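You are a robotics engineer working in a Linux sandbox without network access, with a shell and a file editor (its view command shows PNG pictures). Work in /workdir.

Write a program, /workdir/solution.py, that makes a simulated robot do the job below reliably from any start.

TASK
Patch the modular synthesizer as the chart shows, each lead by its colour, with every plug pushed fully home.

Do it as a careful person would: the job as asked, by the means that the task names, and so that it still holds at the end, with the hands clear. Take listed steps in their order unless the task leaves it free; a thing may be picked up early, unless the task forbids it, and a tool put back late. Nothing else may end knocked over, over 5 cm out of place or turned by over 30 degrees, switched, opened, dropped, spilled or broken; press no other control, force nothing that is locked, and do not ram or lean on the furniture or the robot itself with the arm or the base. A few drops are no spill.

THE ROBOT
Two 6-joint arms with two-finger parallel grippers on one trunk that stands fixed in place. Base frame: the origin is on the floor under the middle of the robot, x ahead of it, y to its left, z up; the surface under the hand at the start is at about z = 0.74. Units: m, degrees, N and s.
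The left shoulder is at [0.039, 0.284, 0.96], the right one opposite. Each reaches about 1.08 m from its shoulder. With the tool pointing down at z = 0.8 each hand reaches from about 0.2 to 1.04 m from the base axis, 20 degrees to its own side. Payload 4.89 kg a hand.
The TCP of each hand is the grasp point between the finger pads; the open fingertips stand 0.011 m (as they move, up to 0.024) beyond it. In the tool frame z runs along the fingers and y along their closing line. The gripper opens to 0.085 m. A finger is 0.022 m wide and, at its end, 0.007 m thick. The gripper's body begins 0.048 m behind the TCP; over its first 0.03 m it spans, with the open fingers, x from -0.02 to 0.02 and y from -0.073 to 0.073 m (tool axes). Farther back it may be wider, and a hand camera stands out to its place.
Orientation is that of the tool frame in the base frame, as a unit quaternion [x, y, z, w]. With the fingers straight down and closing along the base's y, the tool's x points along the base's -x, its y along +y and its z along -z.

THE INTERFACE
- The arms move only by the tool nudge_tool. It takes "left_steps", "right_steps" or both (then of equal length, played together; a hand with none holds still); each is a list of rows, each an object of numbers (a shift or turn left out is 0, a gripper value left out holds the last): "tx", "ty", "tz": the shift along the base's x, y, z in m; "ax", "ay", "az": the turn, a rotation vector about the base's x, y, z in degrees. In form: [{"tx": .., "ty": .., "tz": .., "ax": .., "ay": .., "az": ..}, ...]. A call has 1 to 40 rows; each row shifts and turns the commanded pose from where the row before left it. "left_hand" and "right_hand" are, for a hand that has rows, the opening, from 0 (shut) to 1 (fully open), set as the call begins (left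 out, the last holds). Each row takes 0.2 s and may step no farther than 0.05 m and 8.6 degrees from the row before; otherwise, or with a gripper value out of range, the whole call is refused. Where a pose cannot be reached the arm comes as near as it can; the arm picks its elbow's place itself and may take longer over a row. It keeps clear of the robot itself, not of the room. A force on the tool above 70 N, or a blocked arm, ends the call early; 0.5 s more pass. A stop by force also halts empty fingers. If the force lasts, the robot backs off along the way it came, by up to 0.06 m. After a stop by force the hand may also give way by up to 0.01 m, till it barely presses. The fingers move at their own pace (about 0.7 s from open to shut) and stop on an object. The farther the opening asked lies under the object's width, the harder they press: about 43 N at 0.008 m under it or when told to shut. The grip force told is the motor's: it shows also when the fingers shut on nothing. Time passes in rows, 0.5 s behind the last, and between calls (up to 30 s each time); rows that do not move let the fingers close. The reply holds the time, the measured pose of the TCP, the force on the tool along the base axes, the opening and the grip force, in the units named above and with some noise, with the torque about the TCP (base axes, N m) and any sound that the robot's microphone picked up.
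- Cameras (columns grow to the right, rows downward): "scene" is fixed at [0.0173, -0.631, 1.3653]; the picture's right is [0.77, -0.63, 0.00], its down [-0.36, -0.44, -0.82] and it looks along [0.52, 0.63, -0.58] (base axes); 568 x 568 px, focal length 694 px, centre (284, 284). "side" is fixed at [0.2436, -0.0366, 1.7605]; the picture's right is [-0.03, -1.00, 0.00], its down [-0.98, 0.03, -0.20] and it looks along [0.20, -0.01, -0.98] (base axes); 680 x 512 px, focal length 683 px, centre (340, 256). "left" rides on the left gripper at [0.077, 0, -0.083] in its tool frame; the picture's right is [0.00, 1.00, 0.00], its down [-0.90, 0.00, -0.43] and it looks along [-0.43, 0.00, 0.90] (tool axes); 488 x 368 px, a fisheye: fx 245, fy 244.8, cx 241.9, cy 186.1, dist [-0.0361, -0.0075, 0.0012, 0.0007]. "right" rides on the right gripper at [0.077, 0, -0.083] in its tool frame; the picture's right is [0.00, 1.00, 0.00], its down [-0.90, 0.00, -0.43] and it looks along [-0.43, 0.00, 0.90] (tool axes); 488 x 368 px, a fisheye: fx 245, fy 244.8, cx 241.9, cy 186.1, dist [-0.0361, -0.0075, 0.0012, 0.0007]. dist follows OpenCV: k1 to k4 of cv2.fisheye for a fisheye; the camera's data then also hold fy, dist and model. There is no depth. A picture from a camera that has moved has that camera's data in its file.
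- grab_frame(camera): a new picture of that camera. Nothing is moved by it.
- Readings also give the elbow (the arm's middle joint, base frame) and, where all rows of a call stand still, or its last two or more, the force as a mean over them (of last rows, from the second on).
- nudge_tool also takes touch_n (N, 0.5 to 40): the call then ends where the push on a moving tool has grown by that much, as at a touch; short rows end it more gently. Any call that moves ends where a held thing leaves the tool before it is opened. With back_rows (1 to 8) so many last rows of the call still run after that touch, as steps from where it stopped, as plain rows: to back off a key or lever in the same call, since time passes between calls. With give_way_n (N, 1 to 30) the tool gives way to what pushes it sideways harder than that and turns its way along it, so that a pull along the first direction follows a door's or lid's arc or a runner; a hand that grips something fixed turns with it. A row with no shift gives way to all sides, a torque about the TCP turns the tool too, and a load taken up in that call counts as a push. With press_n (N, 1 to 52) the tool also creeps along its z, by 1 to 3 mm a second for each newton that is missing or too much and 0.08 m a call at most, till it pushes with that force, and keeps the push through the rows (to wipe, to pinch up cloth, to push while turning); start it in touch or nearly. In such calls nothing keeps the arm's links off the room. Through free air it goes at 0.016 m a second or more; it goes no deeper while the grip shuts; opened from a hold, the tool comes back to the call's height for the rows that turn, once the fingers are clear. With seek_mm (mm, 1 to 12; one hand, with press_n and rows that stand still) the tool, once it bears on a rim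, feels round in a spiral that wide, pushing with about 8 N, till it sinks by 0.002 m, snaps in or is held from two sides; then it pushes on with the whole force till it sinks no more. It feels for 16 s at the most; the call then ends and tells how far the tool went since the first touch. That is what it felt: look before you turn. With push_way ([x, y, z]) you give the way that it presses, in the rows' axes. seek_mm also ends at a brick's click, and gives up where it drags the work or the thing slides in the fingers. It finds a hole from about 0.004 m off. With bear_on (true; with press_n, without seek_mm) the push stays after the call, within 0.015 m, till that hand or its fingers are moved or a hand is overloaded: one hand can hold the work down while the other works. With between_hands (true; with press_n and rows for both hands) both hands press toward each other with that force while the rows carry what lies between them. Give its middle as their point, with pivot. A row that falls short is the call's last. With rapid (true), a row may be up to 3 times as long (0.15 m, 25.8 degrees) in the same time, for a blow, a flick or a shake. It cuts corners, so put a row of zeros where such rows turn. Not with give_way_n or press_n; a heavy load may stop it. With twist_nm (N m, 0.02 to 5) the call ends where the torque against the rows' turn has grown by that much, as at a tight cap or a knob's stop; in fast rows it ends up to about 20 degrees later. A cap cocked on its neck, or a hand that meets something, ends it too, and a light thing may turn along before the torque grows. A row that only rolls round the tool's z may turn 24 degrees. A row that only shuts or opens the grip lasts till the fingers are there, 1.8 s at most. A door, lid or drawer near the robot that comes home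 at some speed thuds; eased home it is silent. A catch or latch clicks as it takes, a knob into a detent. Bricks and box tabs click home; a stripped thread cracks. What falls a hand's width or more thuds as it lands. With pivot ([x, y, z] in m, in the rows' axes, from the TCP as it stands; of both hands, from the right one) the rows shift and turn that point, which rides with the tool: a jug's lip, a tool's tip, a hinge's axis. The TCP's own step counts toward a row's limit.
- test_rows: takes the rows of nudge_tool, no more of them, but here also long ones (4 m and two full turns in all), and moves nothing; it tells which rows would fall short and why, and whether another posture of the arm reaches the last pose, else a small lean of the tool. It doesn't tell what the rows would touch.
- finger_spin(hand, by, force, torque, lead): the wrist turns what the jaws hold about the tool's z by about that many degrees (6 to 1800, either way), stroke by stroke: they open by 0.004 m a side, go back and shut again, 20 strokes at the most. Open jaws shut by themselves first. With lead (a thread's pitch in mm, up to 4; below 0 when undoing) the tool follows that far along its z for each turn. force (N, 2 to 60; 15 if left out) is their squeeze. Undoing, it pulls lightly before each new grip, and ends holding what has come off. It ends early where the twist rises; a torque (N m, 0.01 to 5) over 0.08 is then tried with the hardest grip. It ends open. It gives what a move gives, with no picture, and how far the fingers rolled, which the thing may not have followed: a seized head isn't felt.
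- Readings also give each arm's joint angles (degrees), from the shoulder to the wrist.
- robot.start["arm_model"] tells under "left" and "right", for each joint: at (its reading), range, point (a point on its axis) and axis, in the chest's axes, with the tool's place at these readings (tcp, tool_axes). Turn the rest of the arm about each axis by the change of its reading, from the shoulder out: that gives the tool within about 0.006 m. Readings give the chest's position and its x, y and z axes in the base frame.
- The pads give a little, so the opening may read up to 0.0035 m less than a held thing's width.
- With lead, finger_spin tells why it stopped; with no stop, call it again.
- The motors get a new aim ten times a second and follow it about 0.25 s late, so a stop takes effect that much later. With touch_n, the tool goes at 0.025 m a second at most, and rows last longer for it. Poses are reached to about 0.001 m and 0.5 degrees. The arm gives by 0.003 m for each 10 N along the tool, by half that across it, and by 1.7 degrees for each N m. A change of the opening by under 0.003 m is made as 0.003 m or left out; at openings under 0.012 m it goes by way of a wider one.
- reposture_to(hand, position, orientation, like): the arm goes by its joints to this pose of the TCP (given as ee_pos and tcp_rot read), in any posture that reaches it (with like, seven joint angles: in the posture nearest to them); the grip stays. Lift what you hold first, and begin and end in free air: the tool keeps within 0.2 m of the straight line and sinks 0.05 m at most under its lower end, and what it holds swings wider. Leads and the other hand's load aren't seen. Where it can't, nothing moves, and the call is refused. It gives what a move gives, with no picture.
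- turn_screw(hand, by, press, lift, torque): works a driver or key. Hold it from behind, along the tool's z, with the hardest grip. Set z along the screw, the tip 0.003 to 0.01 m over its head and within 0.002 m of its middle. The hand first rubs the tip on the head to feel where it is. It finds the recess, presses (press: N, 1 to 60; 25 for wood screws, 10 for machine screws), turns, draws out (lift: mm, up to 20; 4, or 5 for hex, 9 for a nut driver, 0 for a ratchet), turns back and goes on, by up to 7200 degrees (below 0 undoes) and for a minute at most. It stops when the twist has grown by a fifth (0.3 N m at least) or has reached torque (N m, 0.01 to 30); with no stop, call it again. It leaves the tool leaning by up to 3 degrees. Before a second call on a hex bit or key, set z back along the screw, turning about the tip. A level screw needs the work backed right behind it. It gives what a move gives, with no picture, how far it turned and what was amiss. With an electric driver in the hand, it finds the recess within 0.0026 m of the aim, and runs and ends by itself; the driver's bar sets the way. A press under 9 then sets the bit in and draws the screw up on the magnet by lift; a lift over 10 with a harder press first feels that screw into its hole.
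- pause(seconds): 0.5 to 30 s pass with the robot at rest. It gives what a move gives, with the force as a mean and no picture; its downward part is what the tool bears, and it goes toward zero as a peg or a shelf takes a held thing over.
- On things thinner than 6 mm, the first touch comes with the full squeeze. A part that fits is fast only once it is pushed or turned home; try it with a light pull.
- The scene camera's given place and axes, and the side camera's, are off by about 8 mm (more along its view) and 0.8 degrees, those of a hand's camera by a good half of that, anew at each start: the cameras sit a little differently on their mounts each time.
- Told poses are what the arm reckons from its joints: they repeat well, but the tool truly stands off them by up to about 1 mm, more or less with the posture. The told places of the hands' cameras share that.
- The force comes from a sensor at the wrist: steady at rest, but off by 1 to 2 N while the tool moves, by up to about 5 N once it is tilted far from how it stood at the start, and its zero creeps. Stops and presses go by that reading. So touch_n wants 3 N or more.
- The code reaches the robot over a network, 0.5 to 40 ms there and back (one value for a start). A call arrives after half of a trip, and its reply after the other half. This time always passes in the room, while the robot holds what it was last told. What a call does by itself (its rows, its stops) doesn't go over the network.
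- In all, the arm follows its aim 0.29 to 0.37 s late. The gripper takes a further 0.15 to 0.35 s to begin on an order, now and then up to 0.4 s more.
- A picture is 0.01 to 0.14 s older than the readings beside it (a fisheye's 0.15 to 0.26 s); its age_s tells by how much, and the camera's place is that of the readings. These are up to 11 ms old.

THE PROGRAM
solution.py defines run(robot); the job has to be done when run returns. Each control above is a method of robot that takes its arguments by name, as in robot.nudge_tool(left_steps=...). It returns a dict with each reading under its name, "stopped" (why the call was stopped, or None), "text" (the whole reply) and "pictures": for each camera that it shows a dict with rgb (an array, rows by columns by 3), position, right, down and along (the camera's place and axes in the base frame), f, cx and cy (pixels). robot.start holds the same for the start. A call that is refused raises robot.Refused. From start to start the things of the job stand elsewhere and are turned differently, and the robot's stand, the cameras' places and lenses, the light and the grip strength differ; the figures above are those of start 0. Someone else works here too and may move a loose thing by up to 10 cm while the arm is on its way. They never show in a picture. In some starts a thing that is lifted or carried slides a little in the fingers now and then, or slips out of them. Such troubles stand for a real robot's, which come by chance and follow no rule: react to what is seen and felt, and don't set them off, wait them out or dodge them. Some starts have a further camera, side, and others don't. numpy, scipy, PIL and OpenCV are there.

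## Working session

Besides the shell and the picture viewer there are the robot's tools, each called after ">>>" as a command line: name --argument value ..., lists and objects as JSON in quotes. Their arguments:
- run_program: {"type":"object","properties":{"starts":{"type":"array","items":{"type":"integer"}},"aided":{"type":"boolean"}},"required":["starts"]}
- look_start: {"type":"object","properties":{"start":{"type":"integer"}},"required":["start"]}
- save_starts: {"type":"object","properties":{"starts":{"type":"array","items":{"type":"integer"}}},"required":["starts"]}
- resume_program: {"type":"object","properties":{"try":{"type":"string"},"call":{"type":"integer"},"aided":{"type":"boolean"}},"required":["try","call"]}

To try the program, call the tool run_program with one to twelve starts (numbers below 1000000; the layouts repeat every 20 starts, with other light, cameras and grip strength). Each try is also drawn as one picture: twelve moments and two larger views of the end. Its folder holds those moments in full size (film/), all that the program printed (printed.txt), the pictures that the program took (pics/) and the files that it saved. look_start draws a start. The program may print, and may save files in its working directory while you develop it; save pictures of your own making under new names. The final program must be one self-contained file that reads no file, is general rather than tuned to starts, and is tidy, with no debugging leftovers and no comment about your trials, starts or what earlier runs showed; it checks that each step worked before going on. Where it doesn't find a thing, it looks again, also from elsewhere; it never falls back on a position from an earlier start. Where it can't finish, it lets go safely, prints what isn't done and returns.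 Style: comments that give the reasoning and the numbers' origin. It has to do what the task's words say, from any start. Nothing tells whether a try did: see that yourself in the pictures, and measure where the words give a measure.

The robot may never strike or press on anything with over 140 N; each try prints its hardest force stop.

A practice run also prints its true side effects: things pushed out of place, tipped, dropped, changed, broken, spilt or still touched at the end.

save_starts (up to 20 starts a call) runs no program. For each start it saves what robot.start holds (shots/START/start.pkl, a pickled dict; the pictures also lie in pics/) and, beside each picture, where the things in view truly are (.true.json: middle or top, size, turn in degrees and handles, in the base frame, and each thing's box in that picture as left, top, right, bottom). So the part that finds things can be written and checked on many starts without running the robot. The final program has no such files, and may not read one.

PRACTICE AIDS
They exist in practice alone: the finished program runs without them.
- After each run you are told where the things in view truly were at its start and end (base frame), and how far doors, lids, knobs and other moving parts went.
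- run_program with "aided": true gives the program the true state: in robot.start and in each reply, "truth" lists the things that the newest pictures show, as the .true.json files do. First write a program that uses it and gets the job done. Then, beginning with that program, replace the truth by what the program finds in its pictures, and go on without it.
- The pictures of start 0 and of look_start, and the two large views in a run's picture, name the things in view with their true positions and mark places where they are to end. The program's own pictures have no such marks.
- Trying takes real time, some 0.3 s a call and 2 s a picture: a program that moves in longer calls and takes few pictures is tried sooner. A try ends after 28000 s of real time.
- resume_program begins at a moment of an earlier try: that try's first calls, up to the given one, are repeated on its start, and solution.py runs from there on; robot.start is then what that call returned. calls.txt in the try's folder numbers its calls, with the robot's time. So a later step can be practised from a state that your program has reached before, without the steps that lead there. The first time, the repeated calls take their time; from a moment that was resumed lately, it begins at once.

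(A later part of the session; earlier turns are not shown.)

```bash
cd /workdir && cat src/c_*.py src/d_plugs.py
```

```text
# ------------------------------------------------------- synthesizer and chart
# Both stand on the table, so each has a place (x, y, yaw). Their own frames have x to
# the back, y to the left and z up from the table. Sizes and colours were measured in
# rectified pictures; colours are relative to the table's grey.

MODULE_COLOURS = [(1.5, 1.5, 1.55), (0.45, 0.45, 0.45), (1.65, 1.6, 1.4), (0.65, 0.8, 1.0), (1.5, 1.5, 1.55)]
JACKS = [(module, row) for row in ("rear", "front") for module in range(5)]

MODULE_PITCH = 0.056
JACK_ROWS = {"rear": -0.0045, "front": -0.0445}
PANEL_HEIGHT, KNOB_HEIGHT = 0.0515, 0.064
SYNTH_HALF = np.array([0.067, 0.150])

CHART_LEAN = np.radians(28)
CHART_PITCH = 0.0775
CHART_ROWS = {"rear": 0.163, "front": 0.107}
CHART_HALF_WIDTH, CHART_LENGTH = 0.21, 0.30


def to_base(place, local):
    """Points of a thing's own frame in the base frame; `place` may be a stack."""
    x, y, yaw = (np.asarray(place)[..., i, None] for i in range(3))
    c, s = np.cos(np.radians(yaw)), np.sin(np.radians(yaw))
    a, b, z = np.asarray(local, x.dtype).reshape(-1, 3).T
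    points = np.stack(np.broadcast_arrays(x + c * a - s * b, y + s * a + c * b, TABLE_Z + z), -1)
    return points.reshape(np.shape(place)[:-1] + np.shape(local))


def to_own(place, points):
    return (points - [place[0], place[1], TABLE_Z]) @ turn(UP * np.radians(place[2]))


def on_panel(jack):
    return np.array([JACK_ROWS[jack[1]], (2 - jack[0]) * MODULE_PITCH, PANEL_HEIGHT])


def on_chart(left, up):
    return [up * np.sin(CHART_LEAN), left, up * np.cos(CHART_LEAN)]


def synth_pattern():
    """Points on the five modules, the wooden cheeks and the table round them, with their colours."""
    spots = []
    for back in (-0.052, -0.030, 0.008, 0.052):
        for module, colour in enumerate(MODULE_COLOURS):
            spots += [([back, (2 - module) * MODULE_PITCH + side, PANEL_HEIGHT], colour) for side in (-0.018, 0.018)]
        spots += [([back, side, PANEL_HEIGHT], (1.0, 0.66, 0.45)) for side in (-0.145, 0.145)]
    for back in (-0.085, 0.085):
        spots += [([back, (2 - module) * MODULE_PITCH, PANEL_HEIGHT], (0.8, 0.8, 0.8)) for module in range(5)]
    return tuple(np.array(column) for column in zip(*spots))


def chart_pattern():
    """Points on the chart's drawing of the modules and on its white margin, with their colours."""
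    spots = []
    for module, colour in enumerate(MODULE_COLOURS):
        middle = (2 - module) * CHART_PITCH
        for up in (0.087, 0.130, 0.190, 0.232):
            spots += [(on_chart(middle + side, up), colour) for side in (-0.031, 0.031)]
        for side in (-0.018, 0.018):
            spots.append((on_chart(middle + side, 0.213), (0.45, 0.45, 0.45)))      # a drawn knob
            spots += [(on_chart(middle + side, up), (1.6, 1.6, 1.6)) for up in (0.012, 0.072)]
    return tuple(np.array(column) for column in zip(*spots))


def tones(rgb):
    """Brightness and warmth, in a form in which a change of light only adds a constant."""
    log = np.log(rgb + 0.1)
    return np.stack([log.mean(-1), 1.5 * (log[..., 0] - log[..., 2])], -1).astype(np.float32)


def likeness(views, pattern, places):
    """Correlation of the pattern with the pictures at each place, weighted by what is in view."""
    local, expected = pattern[0], tones(pattern[1])
    points = to_base(places.astype(np.float32), local)
    total, weight = 0.0, 0.3        # a glimpse of a corner must not score like a full view
    for view in views:
        if "tones" not in view.cache:
            view.cache["tones"] = np.dstack([tones(cv2.GaussianBlur(view.rgb, (0, 0), 1.0)), view.open_pixels()])
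        seen = view.sample(view.cache["tones"], points)
        w = (seen[..., 2:] > 0.99).astype(np.float32)
        n = np.maximum(w.sum(1, keepdims=True), 1)
        a, b = (w * (t - (w * t).sum(1, keepdims=True) / n) for t in (seen[..., :2], expected))
        share = (n[:, 0, 0] / len(local)) ** 2
        total = total + share * (a * b).sum((1, 2)) / np.sqrt((a * a).sum((1, 2)) * (b * b).sum((1, 2)) + 1e-3)
        weight = weight + share
    return total / weight


def locate(views, pattern, middle, spread):
    """The best place for a pattern within `spread` of `middle`, and its score."""
    return search(lambda places: likeness(views, pattern, places), middle, spread, (0.012, 0.012, 8.0))


def fine_contrast(view):
    """Letters and edges without the shading behind them, between -1 and 1; zero on the robot."""
    if "fine" not in view.cache:
        log = np.log(view.rgb.mean(-1) + 0.1)
        view.cache["fine"] = np.tanh(4 * (cv2.GaussianBlur(log, (0, 0), 0.8) - cv2.GaussianBlur(log, (0, 0), 3.0))) * view.open_pixels()
    return view.cache["fine"]


class Lettering:
    """The print on the bare panel, learnt from pictures. It still fixes the place when most jacks are filled."""

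    def __init__(self, views, place):
        spots = np.stack(np.meshgrid(np.arange(-0.064, 0.012, 0.0015), np.arange(-0.138, 0.139, 0.0015), PANEL_HEIGHT), -1).reshape(-1, 3)
        shades = np.mean([view.sample(fine_contrast(view), to_base(place, spots)) for view in views], axis=0)
        # Half the spots are the darkest and half the lightest, so that plain darkness matches nothing.
        keep = np.argsort(shades)[np.r_[0:1200:3, -1200:0:3]]
        self.spots, self.shades = spots[keep], np.sign(shades[keep]).astype(np.float32)

    def locate(self, views, middle):
        """The best place within 2 cm and 4 degrees of `middle`, and its score."""
        def score(places):
            points = to_base(places.astype(np.float32), self.spots)
            return np.mean([view.sample(fine_contrast(view), points) @ self.shades for view in views], axis=0) / len(self.shades)

        return search(score, middle, (0.02, 0.01, 4), (0.002, 0.002, 1.0))


RING_PIXEL = 0.00035


def ring_filters(radius=0.007, count=8):
    """An orthonormal set of zero-mean round patterns, and the disc that they cover."""
    n = int(radius / RING_PIXEL) + 1
    r = np.hypot(*np.mgrid[-n:n + 1, -n:n + 1]) * RING_PIXEL / radius
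    window = np.sqrt(ramp(r, 1.0, 0.85))
    waves = np.linalg.qr(np.stack([(window * np.cos(np.pi * k * r)).ravel() for k in range(count)], 1))[0]
    return [(window * wave.reshape(r.shape)).astype(np.float32) for wave in waves.T], (window ** 2).astype(np.float32)


def find_rings(view, place, jacks, reach):
    """Pixels of these jacks' centres, sought within `reach` of where `place` puts them.

    A jack's metal ring is lighter or darker than its module and may flash in the light, so
    what is sought is only roundness: the share of the contrast that round patterns explain.
    """
    filters, disc = ring_filters()
    rim, n = len(disc) // 2, int(reach / RING_PIXEL)
    offsets = np.stack(np.mgrid[-n - rim:n + rim + 1, -n - rim:n + rim + 1], -1) * RING_PIXEL
    offsets = np.pad(offsets, ((0, 0), (0, 0), (0, 1)))
    grey, maps = view.rgb.mean(-1), {}
    for jack in jacks:
        points = to_base(place, on_panel(jack) + offsets)
        if view.sample(view.open_pixels(), points[n:-n:4, n:-n:4]).min() < 0.5:
            continue
        patch = view.sample(grey, points)
        patch -= patch.mean()
        parts = [cv2.matchTemplate(patch, f, cv2.TM_CCORR) ** 2 for f in filters]
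        contrast = cv2.matchTemplate(patch * patch, disc, cv2.TM_CCORR) - parts[0]
        maps[jack] = sum(parts[1:]) / (contrast + 0.001 * disc.sum())
    if not maps:
        return {}
    # All jacks are off by about the same shift; that keeps a printed "O" from passing for one.
    near = int(0.003 / RING_PIXEL)
    common = sum(ndimage.gaussian_filter(ndimage.maximum_filter(m, near), near / 2) for m in maps.values())
    i0, j0 = np.unravel_index(common.argmax(), common.shape)
    around = np.hypot(*(np.indices(common.shape) - np.array([i0, j0])[:, None, None])) < 1.5 * near
    found = {}
    for jack, m in maps.items():
        i, j = np.unravel_index((m * around).argmax(), m.shape)
        if m[i, j] > 0.5 and 0 < i < 2 * n and 0 < j < 2 * n and m[i, j] == m[i - 1:i + 2, j - 1:j + 2].max():
            shift = [k - n + (a - c) / (2 * (a - 2 * b + c) - 1e-9)
                     for k, (a, b, c) in ((i, m[i - 1:i + 2, j]), (j, m[i, j - 1:j + 2]))]
            found[jack] = view.pixel(to_base(place, on_panel(jack) + np.append(shift, 0) * RING_PIXEL))
    return found


def fit_panel(views, place, jacks, reach, lenses=()):
    """Refine the synthesizer's place from its empty jacks' rings, and with it the given lenses' mounts.

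    Returns the place and how many ring sightings agree with it.
    """
    sightings = [(view, rings) for view in views for rings in [find_rings(view, place, jacks, reach)] if rings]
    if not sightings:
        return place, 0
    local = [np.array([on_panel(jack) for jack in rings]) for _, rings in sightings]
    pixels = [np.array(list(rings.values())) for _, rings in sightings]
    # Unknowns are in units of their expected size: the mounts are off by about 0.5 degrees and
    # 5 mm, and the arm's reckoning by about half a millimetre in each single picture.
    place_unit, mount_unit = reach * np.array([0.5, 0.5, 200]), np.repeat([0.008, 0.005], 3)
    arm_unit = np.repeat([0.0008, 0.0004], 3)

    def unpack(x):
        blocks = x[3:].reshape(-1, 6)
        return place + x[:3] * place_unit, blocks[:len(lenses)] * mount_unit, blocks[len(lenses):] * arm_unit

    def misses(x):
        where, mounts, wobbles = unpack(x)
        out = []
        for (view, _), points, uv, wobble in zip(sightings, local, pixels, wobbles):
            mount = mounts[lenses.index(view.lens)] if view.lens in lenses else view.lens.mount
            eye, axes = view.mounted(mount + wobble)
            out.append(view.lens.pixel((to_base(where, points) - eye) @ axes) - uv)
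        return np.concatenate(out)

    def residuals(x):
        e = misses(x) / 0.2     # a ring's centre is found to about 0.2 pixels
        return np.concatenate([(e / (1 + (e * e).sum(1, keepdims=True) / 9) ** 0.25).ravel(), x])

    x = optimize.least_squares(residuals, np.zeros(3 + 6 * (len(lenses) + len(sightings))), max_nfev=25).x
    where, mounts, wobbles = unpack(x)
    agree = int((np.linalg.norm(misses(x), axis=1) < 1.0).sum())
    for lens, mount in zip(lenses, mounts):
        lens.mount = mount
    for (view, _), wobble in zip(sightings, wobbles):
        view.wobble = wobble
        view.refresh()
    return where, agree


# ---------------------------------------------------------------------- plugs

# Hue (degrees) and saturation of each lead once the table is made neutral, and how far the hue
# may stray: half the way to the next colour on the table (another lead, a teal block, a module).
LEAD_COLOURS = {"red": (2.0, 0.65, 10), "orange": (22.0, 0.76, 10), "yellow": (46.5, 0.76, 11),
                "green": (131.0, 0.52, 25), "blue": (223.5, 0.63, 12)}

PIN_LENGTH, PIN_RADIUS, BARREL_LENGTH, BARREL_RADIUS = 0.014, 0.00175, 0.024, 0.006
# The outline as (distance behind the barrel's face, radius): barrel, strain relief, start of the cord.
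OUTLINE = np.array([(s, BARREL_RADIUS) for s in (0.002, 0.004, 0.008, 0.012, 0.017, 0.021)]
                   + [(0.029, 0.0038), (0.033, 0.0032), (0.038, 0.0022), (0.041, 0.0022)])


class Plug:
    """A plug by the middle of its barrel's face and the way from there to its cord."""

    def __init__(self, face, back, score=0.0):
        self.face, self.back, self.score = face, back, score
        self.tip, self.middle = face - PIN_LENGTH * back, face + BARREL_LENGTH / 2 * back

    def carried(self, p, R):
        """This plug, given in a tool frame, in the base frame."""
        return Plug(p + R @ self.face, R @ self.back, self.score)

    def seen_from(self, p, R):
        return Plug((self.face - p) @ R, self.back @ R, self.score)


def coloured(view, colour):
    """For each pixel, the share of it that a lead of this colour covers."""
    if colour not in view.cache:
        hue, saturation, value = cv2.split(cv2.cvtColor(cv2.GaussianBlur(view.rgb, (0, 0), 0.5), cv2.COLOR_RGB2HSV))
        own_hue, own_saturation, stray = LEAD_COLOURS[colour]
        chroma = saturation * value * ramp(np.abs((hue - own_hue + 180) % 360 - 180) / stray, 1.2, 0.7)
        # Saturation tells a lead from duller things (the 0.1 mutes the grain in black parts);
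        # the comparison with the nearby peak puts the edge halfway whatever lies behind it.
        strong = chroma / (value + 0.1) / (0.92 * own_saturation)
        edge = chroma / (cv2.dilate(chroma, np.ones((5, 5))) + 0.01)
        view.cache[colour] = np.minimum(np.minimum(strong, edge / 0.9), 1).astype(np.float32)
    return view.cache[colour]


def signed_distance(share, zoom):
    """Distance in pixels to the half-share edge, positive inside, on a grid `zoom` times finer."""
    inside = (cv2.resize(share, None, fx=zoom, fy=zoom, interpolation=cv2.INTER_LINEAR) > 0.5).astype(np.uint8)
    inner, outer = (np.minimum(cv2.distanceTransform(m, cv2.DIST_L2, 5), 1000) for m in (inside, 1 - inside))
    return np.where(inside, inner - 0.5, 0.5 - outer) / zoom


def barrel_points(views, colour, lo, hi):
    """The likeliest points in a box to lie in a barrel: of the right thickness from all sides."""
    points = np.stack(np.meshgrid(*[np.arange(a, b, 0.004, np.float32) for a, b in zip(lo, hi)]), -1).reshape(-1, 3)
    hits = np.zeros(len(points))
    for view in views:
        hits += view.sample(coloured(view, colour), points) > 0.5
    points = points[hits >= 2]
    if not len(points):
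        return []
    total, weight = 0.0, 0.5
    for view in views:
        depth = signed_distance(coloured(view, colour), 1).astype(np.float32)
        radius = BARREL_RADIUS * view.lens.focal[0] / np.linalg.norm(points - view.eye, axis=1)
        own, around = (view.sample(m, points) / radius for m in (depth, cv2.dilate(depth, np.ones((9, 9)))))
        seen = view.sees(points)
        total = total + seen * ramp(own, 0.25, 0.75) * ramp(around, 1.8, 1.3)
        weight = weight + seen
    score, best = total / weight, []
    while len(best) < 10 and score.max() > 0.2:
        best.append(points[score.argmax()])
        score[np.linalg.norm(points - best[-1], axis=1) < 0.015] = 0
    return best


def picture_axes(view, face, back):
    """Across and along a plug as the camera sees it, and how far its face bulges out in that view."""
    sight = unit(face - view.eye)
    across = unit(np.cross(back, sight) + 1e-9)
    return across, np.cross(sight, across), BARREL_RADIUS * np.abs((back * sight).sum(-1, keepdims=True))


def plug_score(views, colour, face, back):
    """For stacks of poses: near 1 where all views show a blunt barrel, alone, with a thin tail."""
    parts = {"barrel": [(s, a) for s in (0.003, 0.009, 0.015, 0.021) for a in (-0.003, 0.003)],
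             "tail": [(0.029, 0), (0.035, 0), (0.041, 0)],
             "beside": [(s, a) for s in (0.003, 0.012, 0.021) for a in (-0.0095, 0.0095)],
             "neck": [(0.039, -0.0045), (0.039, 0.0045)],
             "ahead": [(0, -0.003), (0, 0.003)]}
    s, a = np.concatenate(list(parts.values())).astype(np.float32).T[..., None]
    part = np.repeat(list(parts), [len(spots) for spots in parts.values()])
    filled, count = 0.0, 0.0
    for view in views:
        across, along, bulge = (v[:, None] for v in picture_axes(view, face, back))
        points = face[:, None] + s * back[:, None] + a * across - (part == "ahead")[:, None] * (bulge + 0.004) * along
        share, seen = ramp(view.sample(coloured(view, colour), points), 0.2, 0.6), view.sees(points)
        filled, count = filled + share * seen, count + seen

    def share_of(name):
        return filled[:, part == name].sum(1) / (count[:, part == name].sum(1) + 0.1)

    # A bent cord may cover one side of the neck; only a thick thing covers both.
    neck = (filled / (count + 0.1))[:, part == "neck"].min(1)
    return (share_of("barrel") * (0.3 + 0.7 * share_of("tail"))
            * ramp(share_of("beside"), 0.6, 0) * (1 - neck) * (1 - 0.8 * share_of("ahead")))


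def fit_plug(views, colour, plug, pads=None):
    """Lay a plug's outline on the colour's edges in all views.

    `pads` is the pose of a hand that holds it; its pads keep the plug in their middle plane.
    """
    zoom, maps = 3, []
    for view in views:
        half = int(0.045 * view.lens.focal[0] / np.linalg.norm(plug.middle - view.eye))
        corner = np.round(view.pixel(plug.middle)) - half
        crop = cv2.getRectSubPix(coloured(view, colour), (2 * half + 1,) * 2, tuple(map(float, corner + half)))
        maps.append((corner, signed_distance(crop, zoom)))
    sideways = np.linalg.svd(plug.back[None])[2][1:]
    arc = np.radians([50, 62, 118, 130])[:, None]       # the pin hides the middle of the face's rim

    def pose(x):
        return plug.face + 0.01 * x[:3], unit(plug.back + 0.3 * x[3:] @ sideways)

    def outline(view, face, back):
        across, along, bulge = picture_axes(view, face, back)
        sides = [face + OUTLINE[:, :1] * back + k * OUTLINE[:, 1:] * across for k in (-1, 1)]
        return np.concatenate(sides + [face + BARREL_RADIUS * np.cos(arc) * across - bulge * np.sin(arc) * along])

    def residuals(x, seen, tolerance):
        face, back = pose(x)
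        out = [x]
        for view, (corner, distance), use in zip(views, maps, seen):
            uv = (view.pixel(outline(view, face, back)[use]) - corner + 0.5) * zoom - 0.5
            e = ndimage.map_coordinates(distance, uv.T[::-1], order=1, mode="nearest") / 0.5    # good to half a pixel
            out.append(e / np.sqrt(1 + (e / tolerance) ** 2))
        if pads is not None:
            out.append([(face - pads[0]) @ pads[1][:, 1] / 0.0002, back @ pads[1][:, 1] / 0.005])
        return np.concatenate(out)

    x = np.zeros(5)
    for tolerance in (6.0, 2.0):
        seen = [view.sees(outline(view, *pose(x))) for view in views]
        x = optimize.least_squares(lambda y: residuals(y - 1, seen, tolerance), x + 1, diff_step=0.01, max_nfev=20).x - 1
    face, back = pose(x)
    return Plug(face, back, float(plug_score(views, colour, face[None], back[None])[0]))


def all_ways(count=300):
    """Unit vectors spread evenly over the sphere."""
    z, a = np.linspace(-1, 1, count), np.arange(count) * np.pi * (3 - np.sqrt(5))
    return np.stack([np.sqrt(1 - z * z) * np.cos(a), np.sqrt(1 - z * z) * np.sin(a), z], -1)


def find_plugs(views, colour, lo, hi):
    """The plugs of this colour in a box, in any attitude, the surest first."""
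    backs = np.repeat(all_ways(), 6, 0)
    behind = np.tile(np.linspace(0.003, 0.023, 6), len(backs) // 6)[:, None]
    found = []
    for point in barrel_points(views, colour, lo, hi):
        faces = point - behind * backs
        scores = plug_score(views, colour, faces, backs)
        if scores.max() > 0.25:
            found.append(fit_plug(views, colour, Plug(faces[scores.argmax()], backs[scores.argmax()])))
    # A weaker fit on a surer one's body is the same plug again, often the wrong way round.
    distinct, taken = [], NO_SPHERES
    for plug in sorted(found, key=lambda p: -p.score):
        if sphere_gaps(np.append(plug.middle, 0.0)[None], taken)[0] > 0:
            distinct.append(plug)
            taken = np.concatenate([taken, chain(plug.face, plug.face + 0.04 * plug.back, 0.010, 9)])
    return distinct


def lead_on_top(views, colour, others, near):
    """Which of the other leads, if any, lies across this one within 17 cm of a point on the table.

    At a crossing the upper cord cuts the lower one's picture in two, so its own colour lies
    close to two different pieces. Two views must show that at the same spot.
    """
    millimetres = np.pad(np.stack(np.mgrid[-170:171, -170:171], -1), ((0, 0), (0, 0), (0, 1)))
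    points = np.append(near[:2], TABLE_Z + 0.005) + 0.001 * millimetres
    areas = {other: [np.zeros(points.shape[:2])] for other in others}
    for view in views:
        pieces, _ = ndimage.label(view.sample(coloured(view, colour) * view.open_pixels(), points) > 0.4, np.ones((3, 3)))
        pieces *= np.bincount(pieces.ravel())[pieces] > 25
        between = ndimage.maximum_filter(pieces, 17) > ndimage.minimum_filter(np.where(pieces, pieces, pieces.size), 17)
        for other in others:
            across = between & (view.sample(coloured(view, other), points) > 0.5)
            areas[other].append(ndimage.uniform_filter(across * 21.0 ** 2, 21))
    agreed = {other: np.sort(areas[other], axis=0)[-2].max() for other in others}       # in square millimetres
    return max((other for other in others if agreed[other] > 12), key=agreed.get, default=None)
```

```bash
cd /workdir && cat src/e_*.py src/f_*.py
```

```text
# ------------------------------------------------------------ chart's reading

def read_chart(views, place):
    """{colour: its two jacks, left one first}, or None unless every drawn lead has two clear ends."""
    ring = [(0.0055 * np.cos(a), 0.0055 * np.sin(a)) for a in np.arange(8) * np.pi / 4]     # dots are 8.5 mm in radius
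    shifts = np.arange(-0.010, 0.0101, 0.002)
    local = np.array([[[on_chart((2 - module) * CHART_PITCH + a + left, CHART_ROWS[row] + b + up) for a, b in ring]
                       for module, row in JACKS] for left in shifts for up in shifts])
    points = to_base(place, local)
    filled, count = 0.0, 0.1
    for view in views:
        seen = view.sees(points)
        filled = filled + np.stack([(seen * (view.sample(coloured(view, c), points) > 0.5)).sum(-1) for c in LEAD_COLOURS], -1)
        count = count + seen.sum(-1, keepdims=True)
    shares = filled / count
    shares = shares[shares.max(-1).sum(-1).argmax()]
    # A drawn cord that only crosses a jack covers under a third of the ring, a dot most of it.
    if ((shares.max(-1) > 0.35) & (shares.max(-1) < 0.6)).any():
        return None
    ends = {c: sorted(jack for jack, share in zip(JACKS, column) if share >= 0.6) for c, column in zip(LEAD_COLOURS, shares.T)}
    patch = {colour: jacks for colour, jacks in ends.items() if jacks}
    return patch if patch and all(len(jacks) == 2 for jacks in patch.values()) else None


# ------------------------------------------------------------------ obstacles

CELL = 0.01
GRID_ORIGIN = np.array([0.0, -0.85, TABLE_Z])
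GRID_SHAPE = (120, 171, 40)
CHART_DEPTH = 0.193


def any_lead(view):
    return np.max([coloured(view, colour) for colour in LEAD_COLOURS], axis=0)


def bare(view):
    """1 where a pixel shows bare table: smooth, grey and wide, which a pale label or cap is not.

    A smaller patch counts if cords fence it in and it is as bright as the table beyond them.
    """
    if "bare" not in view.cache:
        _, saturation, value = cv2.split(cv2.cvtColor(cv2.GaussianBlur(view.rgb, (0, 0), 1.2), cv2.COLOR_RGB2HSV))
        slope = np.hypot(*np.gradient(np.log(value + 0.1)))
        smooth = (saturation < 0.13) & (value > 0.35) & (slope < 0.03) & (view.open_pixels() > 0)
        labels, count = ndimage.label(ndimage.binary_opening(smooth, iterations=1))
        sizes = np.bincount(labels.ravel())[labels] * (labels > 0)
        beyond = value[tuple(ndimage.distance_transform_edt(sizes <= 2500, return_distances=False, return_indices=True))]
        leads = any_lead(view) > 0.5
        cords = leads & ~ndimage.maximum_filter(ndimage.minimum_filter(leads, 9), 21)
        fenced, brightness = (ndimage.mean(image, labels, np.arange(count + 1))[labels]
                              for image in (ndimage.maximum_filter(cords, 15), value / (beyond + 0.01)))
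        table = (sizes > 2500) | (sizes > 100) & (fenced > 0.25) & (np.abs(brightness - 1) < 0.2)
        view.cache["bare"] = ndimage.binary_dilation(table).astype(np.float32)
    return view.cache["bare"]


def box_distance(points, lo, hi):
    outside = np.maximum(np.subtract(lo, points), np.subtract(points, hi))
    return np.linalg.norm(np.maximum(outside, 0), axis=-1) + np.minimum(outside.max(-1), 0)


class Room:
    """What stands on the table: the synthesizer and chart by their sizes, the rest as carved from views.

    A point is free if some view shows bare table behind it, and solid if every view that
    should show table behind it shows something else.
    """

    def __init__(self, views, synth, chart):
        self.synth = synth
        cells = GRID_ORIGIN + CELL * np.stack(np.indices(GRID_SHAPE[:2] + (1,)), -1)[:, :, 0]
        bare_in = sum(view.sample(bare(view), cells) > 0.9 for view in views)
        covered = bare_in == 0
        # The table is convex, so what lies outside the hull of its bare part is floor.
        labels, _ = ndimage.label(~covered)
        largest = np.argwhere(labels == np.bincount(labels.ravel())[1:].argmax() + 1)
        table = cv2.fillConvexPoly(np.zeros(GRID_SHAPE[:2], np.uint8), cv2.convexHull(largest[:, ::-1].astype(np.int32)), 1)
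        table = cv2.erode(table, np.ones((3, 3)))
        off_synth = (np.abs(to_own(synth, cells)[..., :2]) > SYNTH_HALF + 0.02).any(-1)
        covered &= (table > 0) & off_synth

        levels = np.arange(1, 26) * CELL
        points, free, judged = cells[covered][:, None] + levels[:, None] * UP, False, False
        for view in views:
            behind = view.eye + (points - view.eye) * ((view.eye[2] - TABLE_Z) / np.maximum(view.eye[2] - points[..., 2:], 1e-3))
            on_table = ndimage.map_coordinates(table, np.moveaxis((behind - GRID_ORIGIN)[..., :2] / CELL, -1, 0), order=0) > 0
            judged |= on_table & (view.sample(view.open_pixels(), points) > 0.9)
            free |= view.sample(bare(view), points) > 0.9
        solid = judged & ~free
        # A column ends at its first gap of 3 cm: a pale label may cut a shorter one into a bottle.
        unbroken = np.logical_and.accumulate(ndimage.maximum_filter1d(solid, 3, origin=-1), axis=1)
        heights = np.zeros(GRID_SHAPE[:2])
        heights[covered] = (levels * solid * unbroken).max(1)
        # Leads are left out by their lowness, though a plug may leave a spike of a cell or two.
        # The rest grows by a cell for what carving nibbled off.
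        tall = heights > 0.035
        tall &= (heights > 0.055) | (ndimage.uniform_filter(tall * 25.0, 5) > 3.5)
        heights = ndimage.maximum_filter(np.where(tall, heights + CELL, -1.0), 3)
        back, left, _ = np.moveaxis(to_own(chart, cells), -1, 0)
        under_chart = (np.abs(left) < CHART_HALF_WIDTH + CELL) & (back > -CELL) & (back < CHART_DEPTH)
        heights[under_chart] = np.minimum((back + CELL) / np.tan(CHART_LEAN), CHART_LENGTH * np.cos(CHART_LEAN))[under_chart]
        self.heights = heights
        self.distance = (ndimage.distance_transform_edt(np.arange(GRID_SHAPE[2]) * CELL > heights[..., None]) - 0.5) * CELL
        # Here leads count as well, so most views must show bare table. The edge gets 6 cm extra.
        vacant = (bare_in > 0.6 * sum(view.sample(view.open_pixels(), cells) for view in views)) & off_synth & (heights < 0)
        self.vacancy = np.minimum(ndimage.distance_transform_edt(vacant) * CELL, ndimage.distance_transform_edt(table) * CELL - 0.06)

    def vacant_round(self, points):
        """How far the table is vacant round each point."""
        return ndimage.map_coordinates(self.vacancy, np.moveaxis((points - GRID_ORIGIN)[..., :2] / CELL, -1, 0), order=1)

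    def clearance(self, spheres):
        """For each sphere, the gap to the nearest thing."""
        centres = spheres[..., :3]
        own = to_own(self.synth, centres)
        gaps = [centres[..., 2] - TABLE_Z,
                box_distance(own, np.append(-SYNTH_HALF, 0), np.append(SYNTH_HALF, PANEL_HEIGHT)),
                box_distance(own, [0.02, -SYNTH_HALF[1], 0], np.append(SYNTH_HALF, KNOB_HEIGHT)),
                ndimage.map_coordinates(self.distance, np.moveaxis((centres - GRID_ORIGIN) / CELL, -1, 0), order=1, mode="nearest")]
        return np.minimum.reduce(gaps) - spheres[..., 3]


# ---------------------------------------------------------------------- hands

class Trouble(Exception):
    """A step did not work; the caller looks again and starts over from the present state."""


STILL = {"tx": 0.0}
NARROW = 0.030          # opening that passes between two plugs 40 mm apart
WIDE = 0.045            # opening for a plug that sways in the air
RETREAT = 0.06          # drawn back this far, the fingertips are clear of a plug and its cord
SELF_GAP = 0.021        # the robot refuses to bring its own parts closer than about 2 cm
CAMERA, CAMERA_AXIS = np.array([0.077, 0, -0.083]), np.array([-0.43, 0, 0.90])      # in the tool frame


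def as_rows(start, points, axes):
    """The rows of nudge_tool that lead from `start` through these poses.

    The robot rounds rows to 0.1 mm and 0.01 degrees, so each row makes up for the last one's rounding.
    """
    (p, R), rows = start, []
    for point, turned in zip(points, axes):
        shift, twist = np.round(point - p, 4), np.round(Rotation.from_matrix(turned @ R.T).as_rotvec(degrees=True), 2)
        p, R = p + shift, turn(np.radians(twist)) @ R
        rows.append(dict(zip(("tx", "ty", "tz", "ax", "ay", "az"), map(float, (*shift, *twist)))))
    return rows


class Hands:
    """Both arms: their pictures, what they hold, and moves that are checked before and after."""

    def __init__(self, robot):
        self.robot, self.reading = robot, robot.start
        chest = np.array(robot.start["chest position"])
        self.arms = {hand: Arm(robot.start["arm_model"][hand], chest) for hand in HANDS}
        self.lenses = {hand: Lens(robot.start["pictures"][hand]) for hand in HANDS}
        self.held = {}                      # hand: its plug, in the tool frame
        self.room = None                    # unknown until the first pictures
        self.fixtures = NO_SPHERES          # spheres round the plugs that are in
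        self.loops = NO_SPHERES             # spheres in which their cords may hang
        self.heard_pop = False              # the sound of a plug leaving its jack

    def pose(self, hand):
        return np.array(self.reading[hand + "_ee_pos"]), Rotation.from_quat(self.reading[hand + "_tcp_rot"]).as_matrix()

    def width(self, hand):
        return float(np.clip(self.reading[hand + "_width"], 0, FULL_OPEN))

    def force(self, hand):
        """The mean force on the tool over the still rows that end every move."""
        return np.array(self.reading.get(hand + "_mean force", self.reading[hand + "_contact_force"]))

    def look(self, hand):
        picture = self.robot.grab_frame(camera=hand)["pictures"][hand]
        p, R = self.pose(OTHER[hand])
        links = self.arms[OTHER[hand]].solve(p[None], R[None])[1][0]
        grippers = {h: self.pose(h) + (self.width(h),) for h in HANDS}
        return View(hand, picture, self.lenses[hand], grippers, np.nan_to_num(links))

    # ---- checking

    def margins(self, paths, width=None, pins=True, avoid=NO_SPHERES):
        """For each step of the hands' paths {hand: (points, axes)}, the room to spare in metres."""
        bodies, spare = {}, np.inf
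        for hand in HANDS:
            points, axes = paths.get(hand) or [part[None] for part in self.pose(hand)]
            opening = width if width and hand in paths else self.width(hand)
            joints, links = self.arms[hand].solve(points, axes)
            body = np.concatenate([np.nan_to_num(links), placed(gripper_spheres(opening), points, axes)], 1)
            tips = finger_points(opening)
            if pins and hand in self.held:
                tips = np.concatenate([tips, chain(self.held[hand].tip, self.held[hand].face, 0.0, 2)])
            tips = placed(tips, points, axes)
            bodies[hand] = np.concatenate([body, tips[:, ::3]], 1)
            if hand in paths:
                # A joint's last 5 degrees are left alone; each further degree counts as 2 mm.
                spare = np.minimum(spare, (self.arms[hand].slack(joints) - 5) * 0.002)
                spare = np.minimum(spare, sphere_gaps(body[:, FROM_WRIST], body[:, UPPER_ARM]).min(1) - SELF_GAP)
                spare = np.minimum(spare, self.room_for(body).min(1) - 0.004)
                spare = np.minimum(spare, self.room_for(tips).min(1))
                spare = np.minimum(spare, sphere_gaps(bodies[hand], avoid).min(1))
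        return np.minimum(spare, sphere_gaps(*bodies.values()).min(-1) - SELF_GAP)

    def room_for(self, spheres):
        if self.room is None:       # nothing on the table is taller than the chart
            return spheres[..., 2] - spheres[..., 3] - np.where(spheres[..., 0] > 0.2, 1.01, TABLE_Z)
        return np.minimum(self.room.clearance(spheres), sphere_gaps(spheres, self.fixtures))

    def in_reach(self, ways):
        """Ask the robot, which also knows the shape of its trunk, about the ways {hand: poses}, in up to 40 rows."""
        rows = {}
        for hand, way in ways.items():
            start = self.pose(hand)
            legs = [poses_between(a, b, min(40 // len(way), 8)) for a, b in zip([start] + way, way)]
            rows[hand + "_steps"] = as_rows(start, *map(np.concatenate, zip(*legs)))
        return "fall short" not in self.robot.test_rows(**rows)["text"]

    def can_follow(self, hand, way):
        return self.margins({hand: poses_along(self.pose(hand), way, 0.02, 8)}).min() > 0 and self.in_reach({hand: way})

    def sweeps_loops(self, points, axes):
        """Whether a path takes the gripper among the cords other than straight up at its start or down at its end."""
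        gripper = placed(np.concatenate([gripper_spheres(WIDE), finger_points(WIDE)]), points, axes)
        upright = [(np.abs(points - points[k])[:, :2].max(1) < 0.001) & (np.abs(axes - axes[k]).max((1, 2)) < 0.001) for k in (0, -1)]
        return bool(((sphere_gaps(gripper, self.loops).min(1) < 0) & ~upright[0] & ~upright[1]).any())

    def route(self, hand, goal, width=None, beyond=(), avoid=NO_SPHERES):
        """Poses that lead to the goal, as directly as the room allows, or None.

        The poses `beyond` the goal must be in reach from there as well.
        """
        (p0, R0), (p1, R1) = self.pose(hand), goal
        ends = self.margins({hand: (np.array([p0, p1]), np.array([R0, R1]))}, width, avoid=avoid)
        if ends[1] < 0:
            return None
        ways, asked = [[]], []
        for z in (max(p0[2], p1[2]), max(p0[2], p1[2]) + 0.07, 1.08, 1.16):
            up, over = np.append(p0[:2], z), np.append(p1[:2], z)
            own_side = np.array([0.40, 0.34 * SIDE[hand], z])
            ways += [[(up, R0), (over, R1)], [(up, R0), ((up + over) / 2, aim(0, 0)), (over, R1)],
                     [(up, R0), (own_side, aim(0, 0)), (over, R1)], [(up, aim(0, 0)), (over, R1)]]
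        # Keep 2 cm clear on the way, except close to an end that is itself tighter. As a last
        # resort, use up the allowances that the margins contain.
        for wish, pardon in ((0.02, 0.002), (0.005, 0.002), (0.0, 0.006)):
            for k, way in enumerate(ways):
                points, axes = poses_along((p0, R0), way + [goal], 0.02, 4)
                need = np.minimum.reduce([end - pardon + 0.1 * np.linalg.norm(points - p, axis=1) for end, p in zip(ends, (p0, p1))])
                if k in asked or len(asked) == 4 or wish and self.sweeps_loops(points, axes):
                    continue
                if (self.margins({hand: (points, axes)}, width, avoid=avoid) >= np.minimum(need, wish)).all():
                    if self.in_reach({hand: way + [goal, *beyond]}):
                        return way + [goal]
                    asked.append(k)
        return None

    # ---- moving

    def play(self, paths, widths=None, still=2, **options):
        """Send the paths as rows, with still rows behind them so that pictures and forces are settled.

        Rows count from the measured pose, so each move also takes out the last one's error.
        """
        rows = {hand: as_rows(self.pose(hand), *path) + [STILL] * still for hand, path in paths.items()}
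        options.update({hand + "_hand": width / FULL_OPEN for hand, width in (widths or {}).items()})
        for first in range(0, max(map(len, rows.values())), 40):
            try:
                self.reading = self.robot.nudge_tool(**{h + "_steps": r[first:first + 40] for h, r in rows.items()}, **options)
            except self.robot.Refused as refusal:
                raise Trouble(f"a move was refused: {refusal}") from refusal
            self.heard_pop |= "pop" in self.reading["text"]
            if self.reading["stopped"] or "out of reach" in self.reading["text"]:
                break
        if "left the tool" in (self.reading["stopped"] or ""):     # give the fingers time to show which hand it was
            self.reading = self.robot.pause(seconds=1.0)
        lost = [hand for hand in self.held if self.width(hand) < 0.008]     # a barrel reads 0.012, its cord 0.004
        for hand in lost:
            del self.held[hand]
        if lost:
            raise Trouble(f"the plug slipped out of the {lost[0]} hand")

    def arrived(self, hand, goal):
        p, R = self.pose(hand)
        return np.linalg.norm(p - goal[0]) < 0.005 and Rotation.from_matrix(R @ goal[1].T).magnitude() < 0.05

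    def travel(self, paths, widths=None, **options):
        """Play paths through free air, and make sure that the hands came to their ends."""
        self.play(paths, widths, **options)
        for hand, (points, axes) in paths.items():
            if self.reading["stopped"] or not self.arrived(hand, (points[-1], axes[-1])):
                raise Trouble(f"the {hand} hand fell short ({self.reading['stopped'] or 'out of reach'})")

    def follow(self, hand, way, width=None, step=0.04):
        self.travel({hand: poses_along(self.pose(hand), way, step, 8)}, width and {hand: width})

    def go(self, hand, goals, width=None, beyond=(), avoid=NO_SPHERES):
        """Move to the first of the goals that can be reached; False if there is none."""
        for goal in goals:
            way = self.route(hand, goal, width, beyond, avoid)
            if way:
                self.follow(hand, way, width)
                return True
        return False

    def must_go(self, hand, goals, width=None):
        if not self.go(hand, goals, width):
            raise Trouble(f"no free way for the {hand} hand")

    def look_from(self, hand, poses, width=None):
        """A list of one picture, from the first of the poses that is free and clear of the cords; else an empty list."""
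        return [self.look(hand)] if self.go(hand, poses, width, avoid=self.loops) else []

    def in_step(self, goals):
        count = max(len(poses_along(self.pose(hand), [goals[hand]], 0.03, 6)[0]) for hand in HANDS)
        return {hand: poses_between(self.pose(hand), goals[hand], count) for hand in HANDS}

    def go_together(self, goals, beyond=None):
        """Move both hands straight and in step, so that a lead between them stays slack; False if there is no room.

        The points `beyond` the goals must be in reach from there as well. A cord that has got
        round a gripper comes taut; then the hands go back and the lower one lets go of it.
        """
        starts, paths = {hand: self.pose(hand) for hand in HANDS}, self.in_step(goals)
        spare = self.margins(paths)
        ways = {hand: [goals[hand]] + ([(beyond[hand], goals[hand][1])] if beyond else []) for hand in HANDS}
        if spare[-1] < 0 or spare.min() < min(spare[0], 0) or not self.in_reach(ways):
            return False
        try:
            self.travel(paths, touch_n=10)      # turning the hand alone shifts the reading by up to 5 N
        except Trouble:
            if self.held and self.reading["stopped"] and "left the tool" not in self.reading["stopped"]:
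                self.travel(self.in_step(starts))
                self.let_go(min(self.held, key=lambda hand: starts[hand][0][2]), WIDE)
            raise
        return True

    def shift(self, hand, by, step, **options):
        p, R = self.pose(hand)
        self.play({hand: poses_along((p, R), [(p + by, R)], step, 8)}, **options)

    def wait(self, hand, seconds, width=None):
        p, R = self.pose(hand)
        self.play({hand: (p[None], R[None])}, None if width is None else {hand: width}, still=round(seconds / 0.2))

    def release(self, hand, width):
        self.held.pop(hand, None)
        self.wait(hand, 1.0, width)

    def let_go(self, hand, width=NARROW):
        """Open the hand and draw it back along its fingers, so that no cord stays between them."""
        self.release(hand, width)
        self.shift(hand, -RETREAT * self.pose(hand)[1][:, 2], 0.015)


def viewpoint(target, yaw, lean, distance):
    """A tool pose whose camera has the target 13 degrees off the tool's z, well clear of the fingers."""
    R = aim(yaw, lean)
    sight = np.array([-np.sin(np.radians(13)), 0, np.cos(np.radians(13))])
    return target - R @ (distance * sight + CAMERA), R
```

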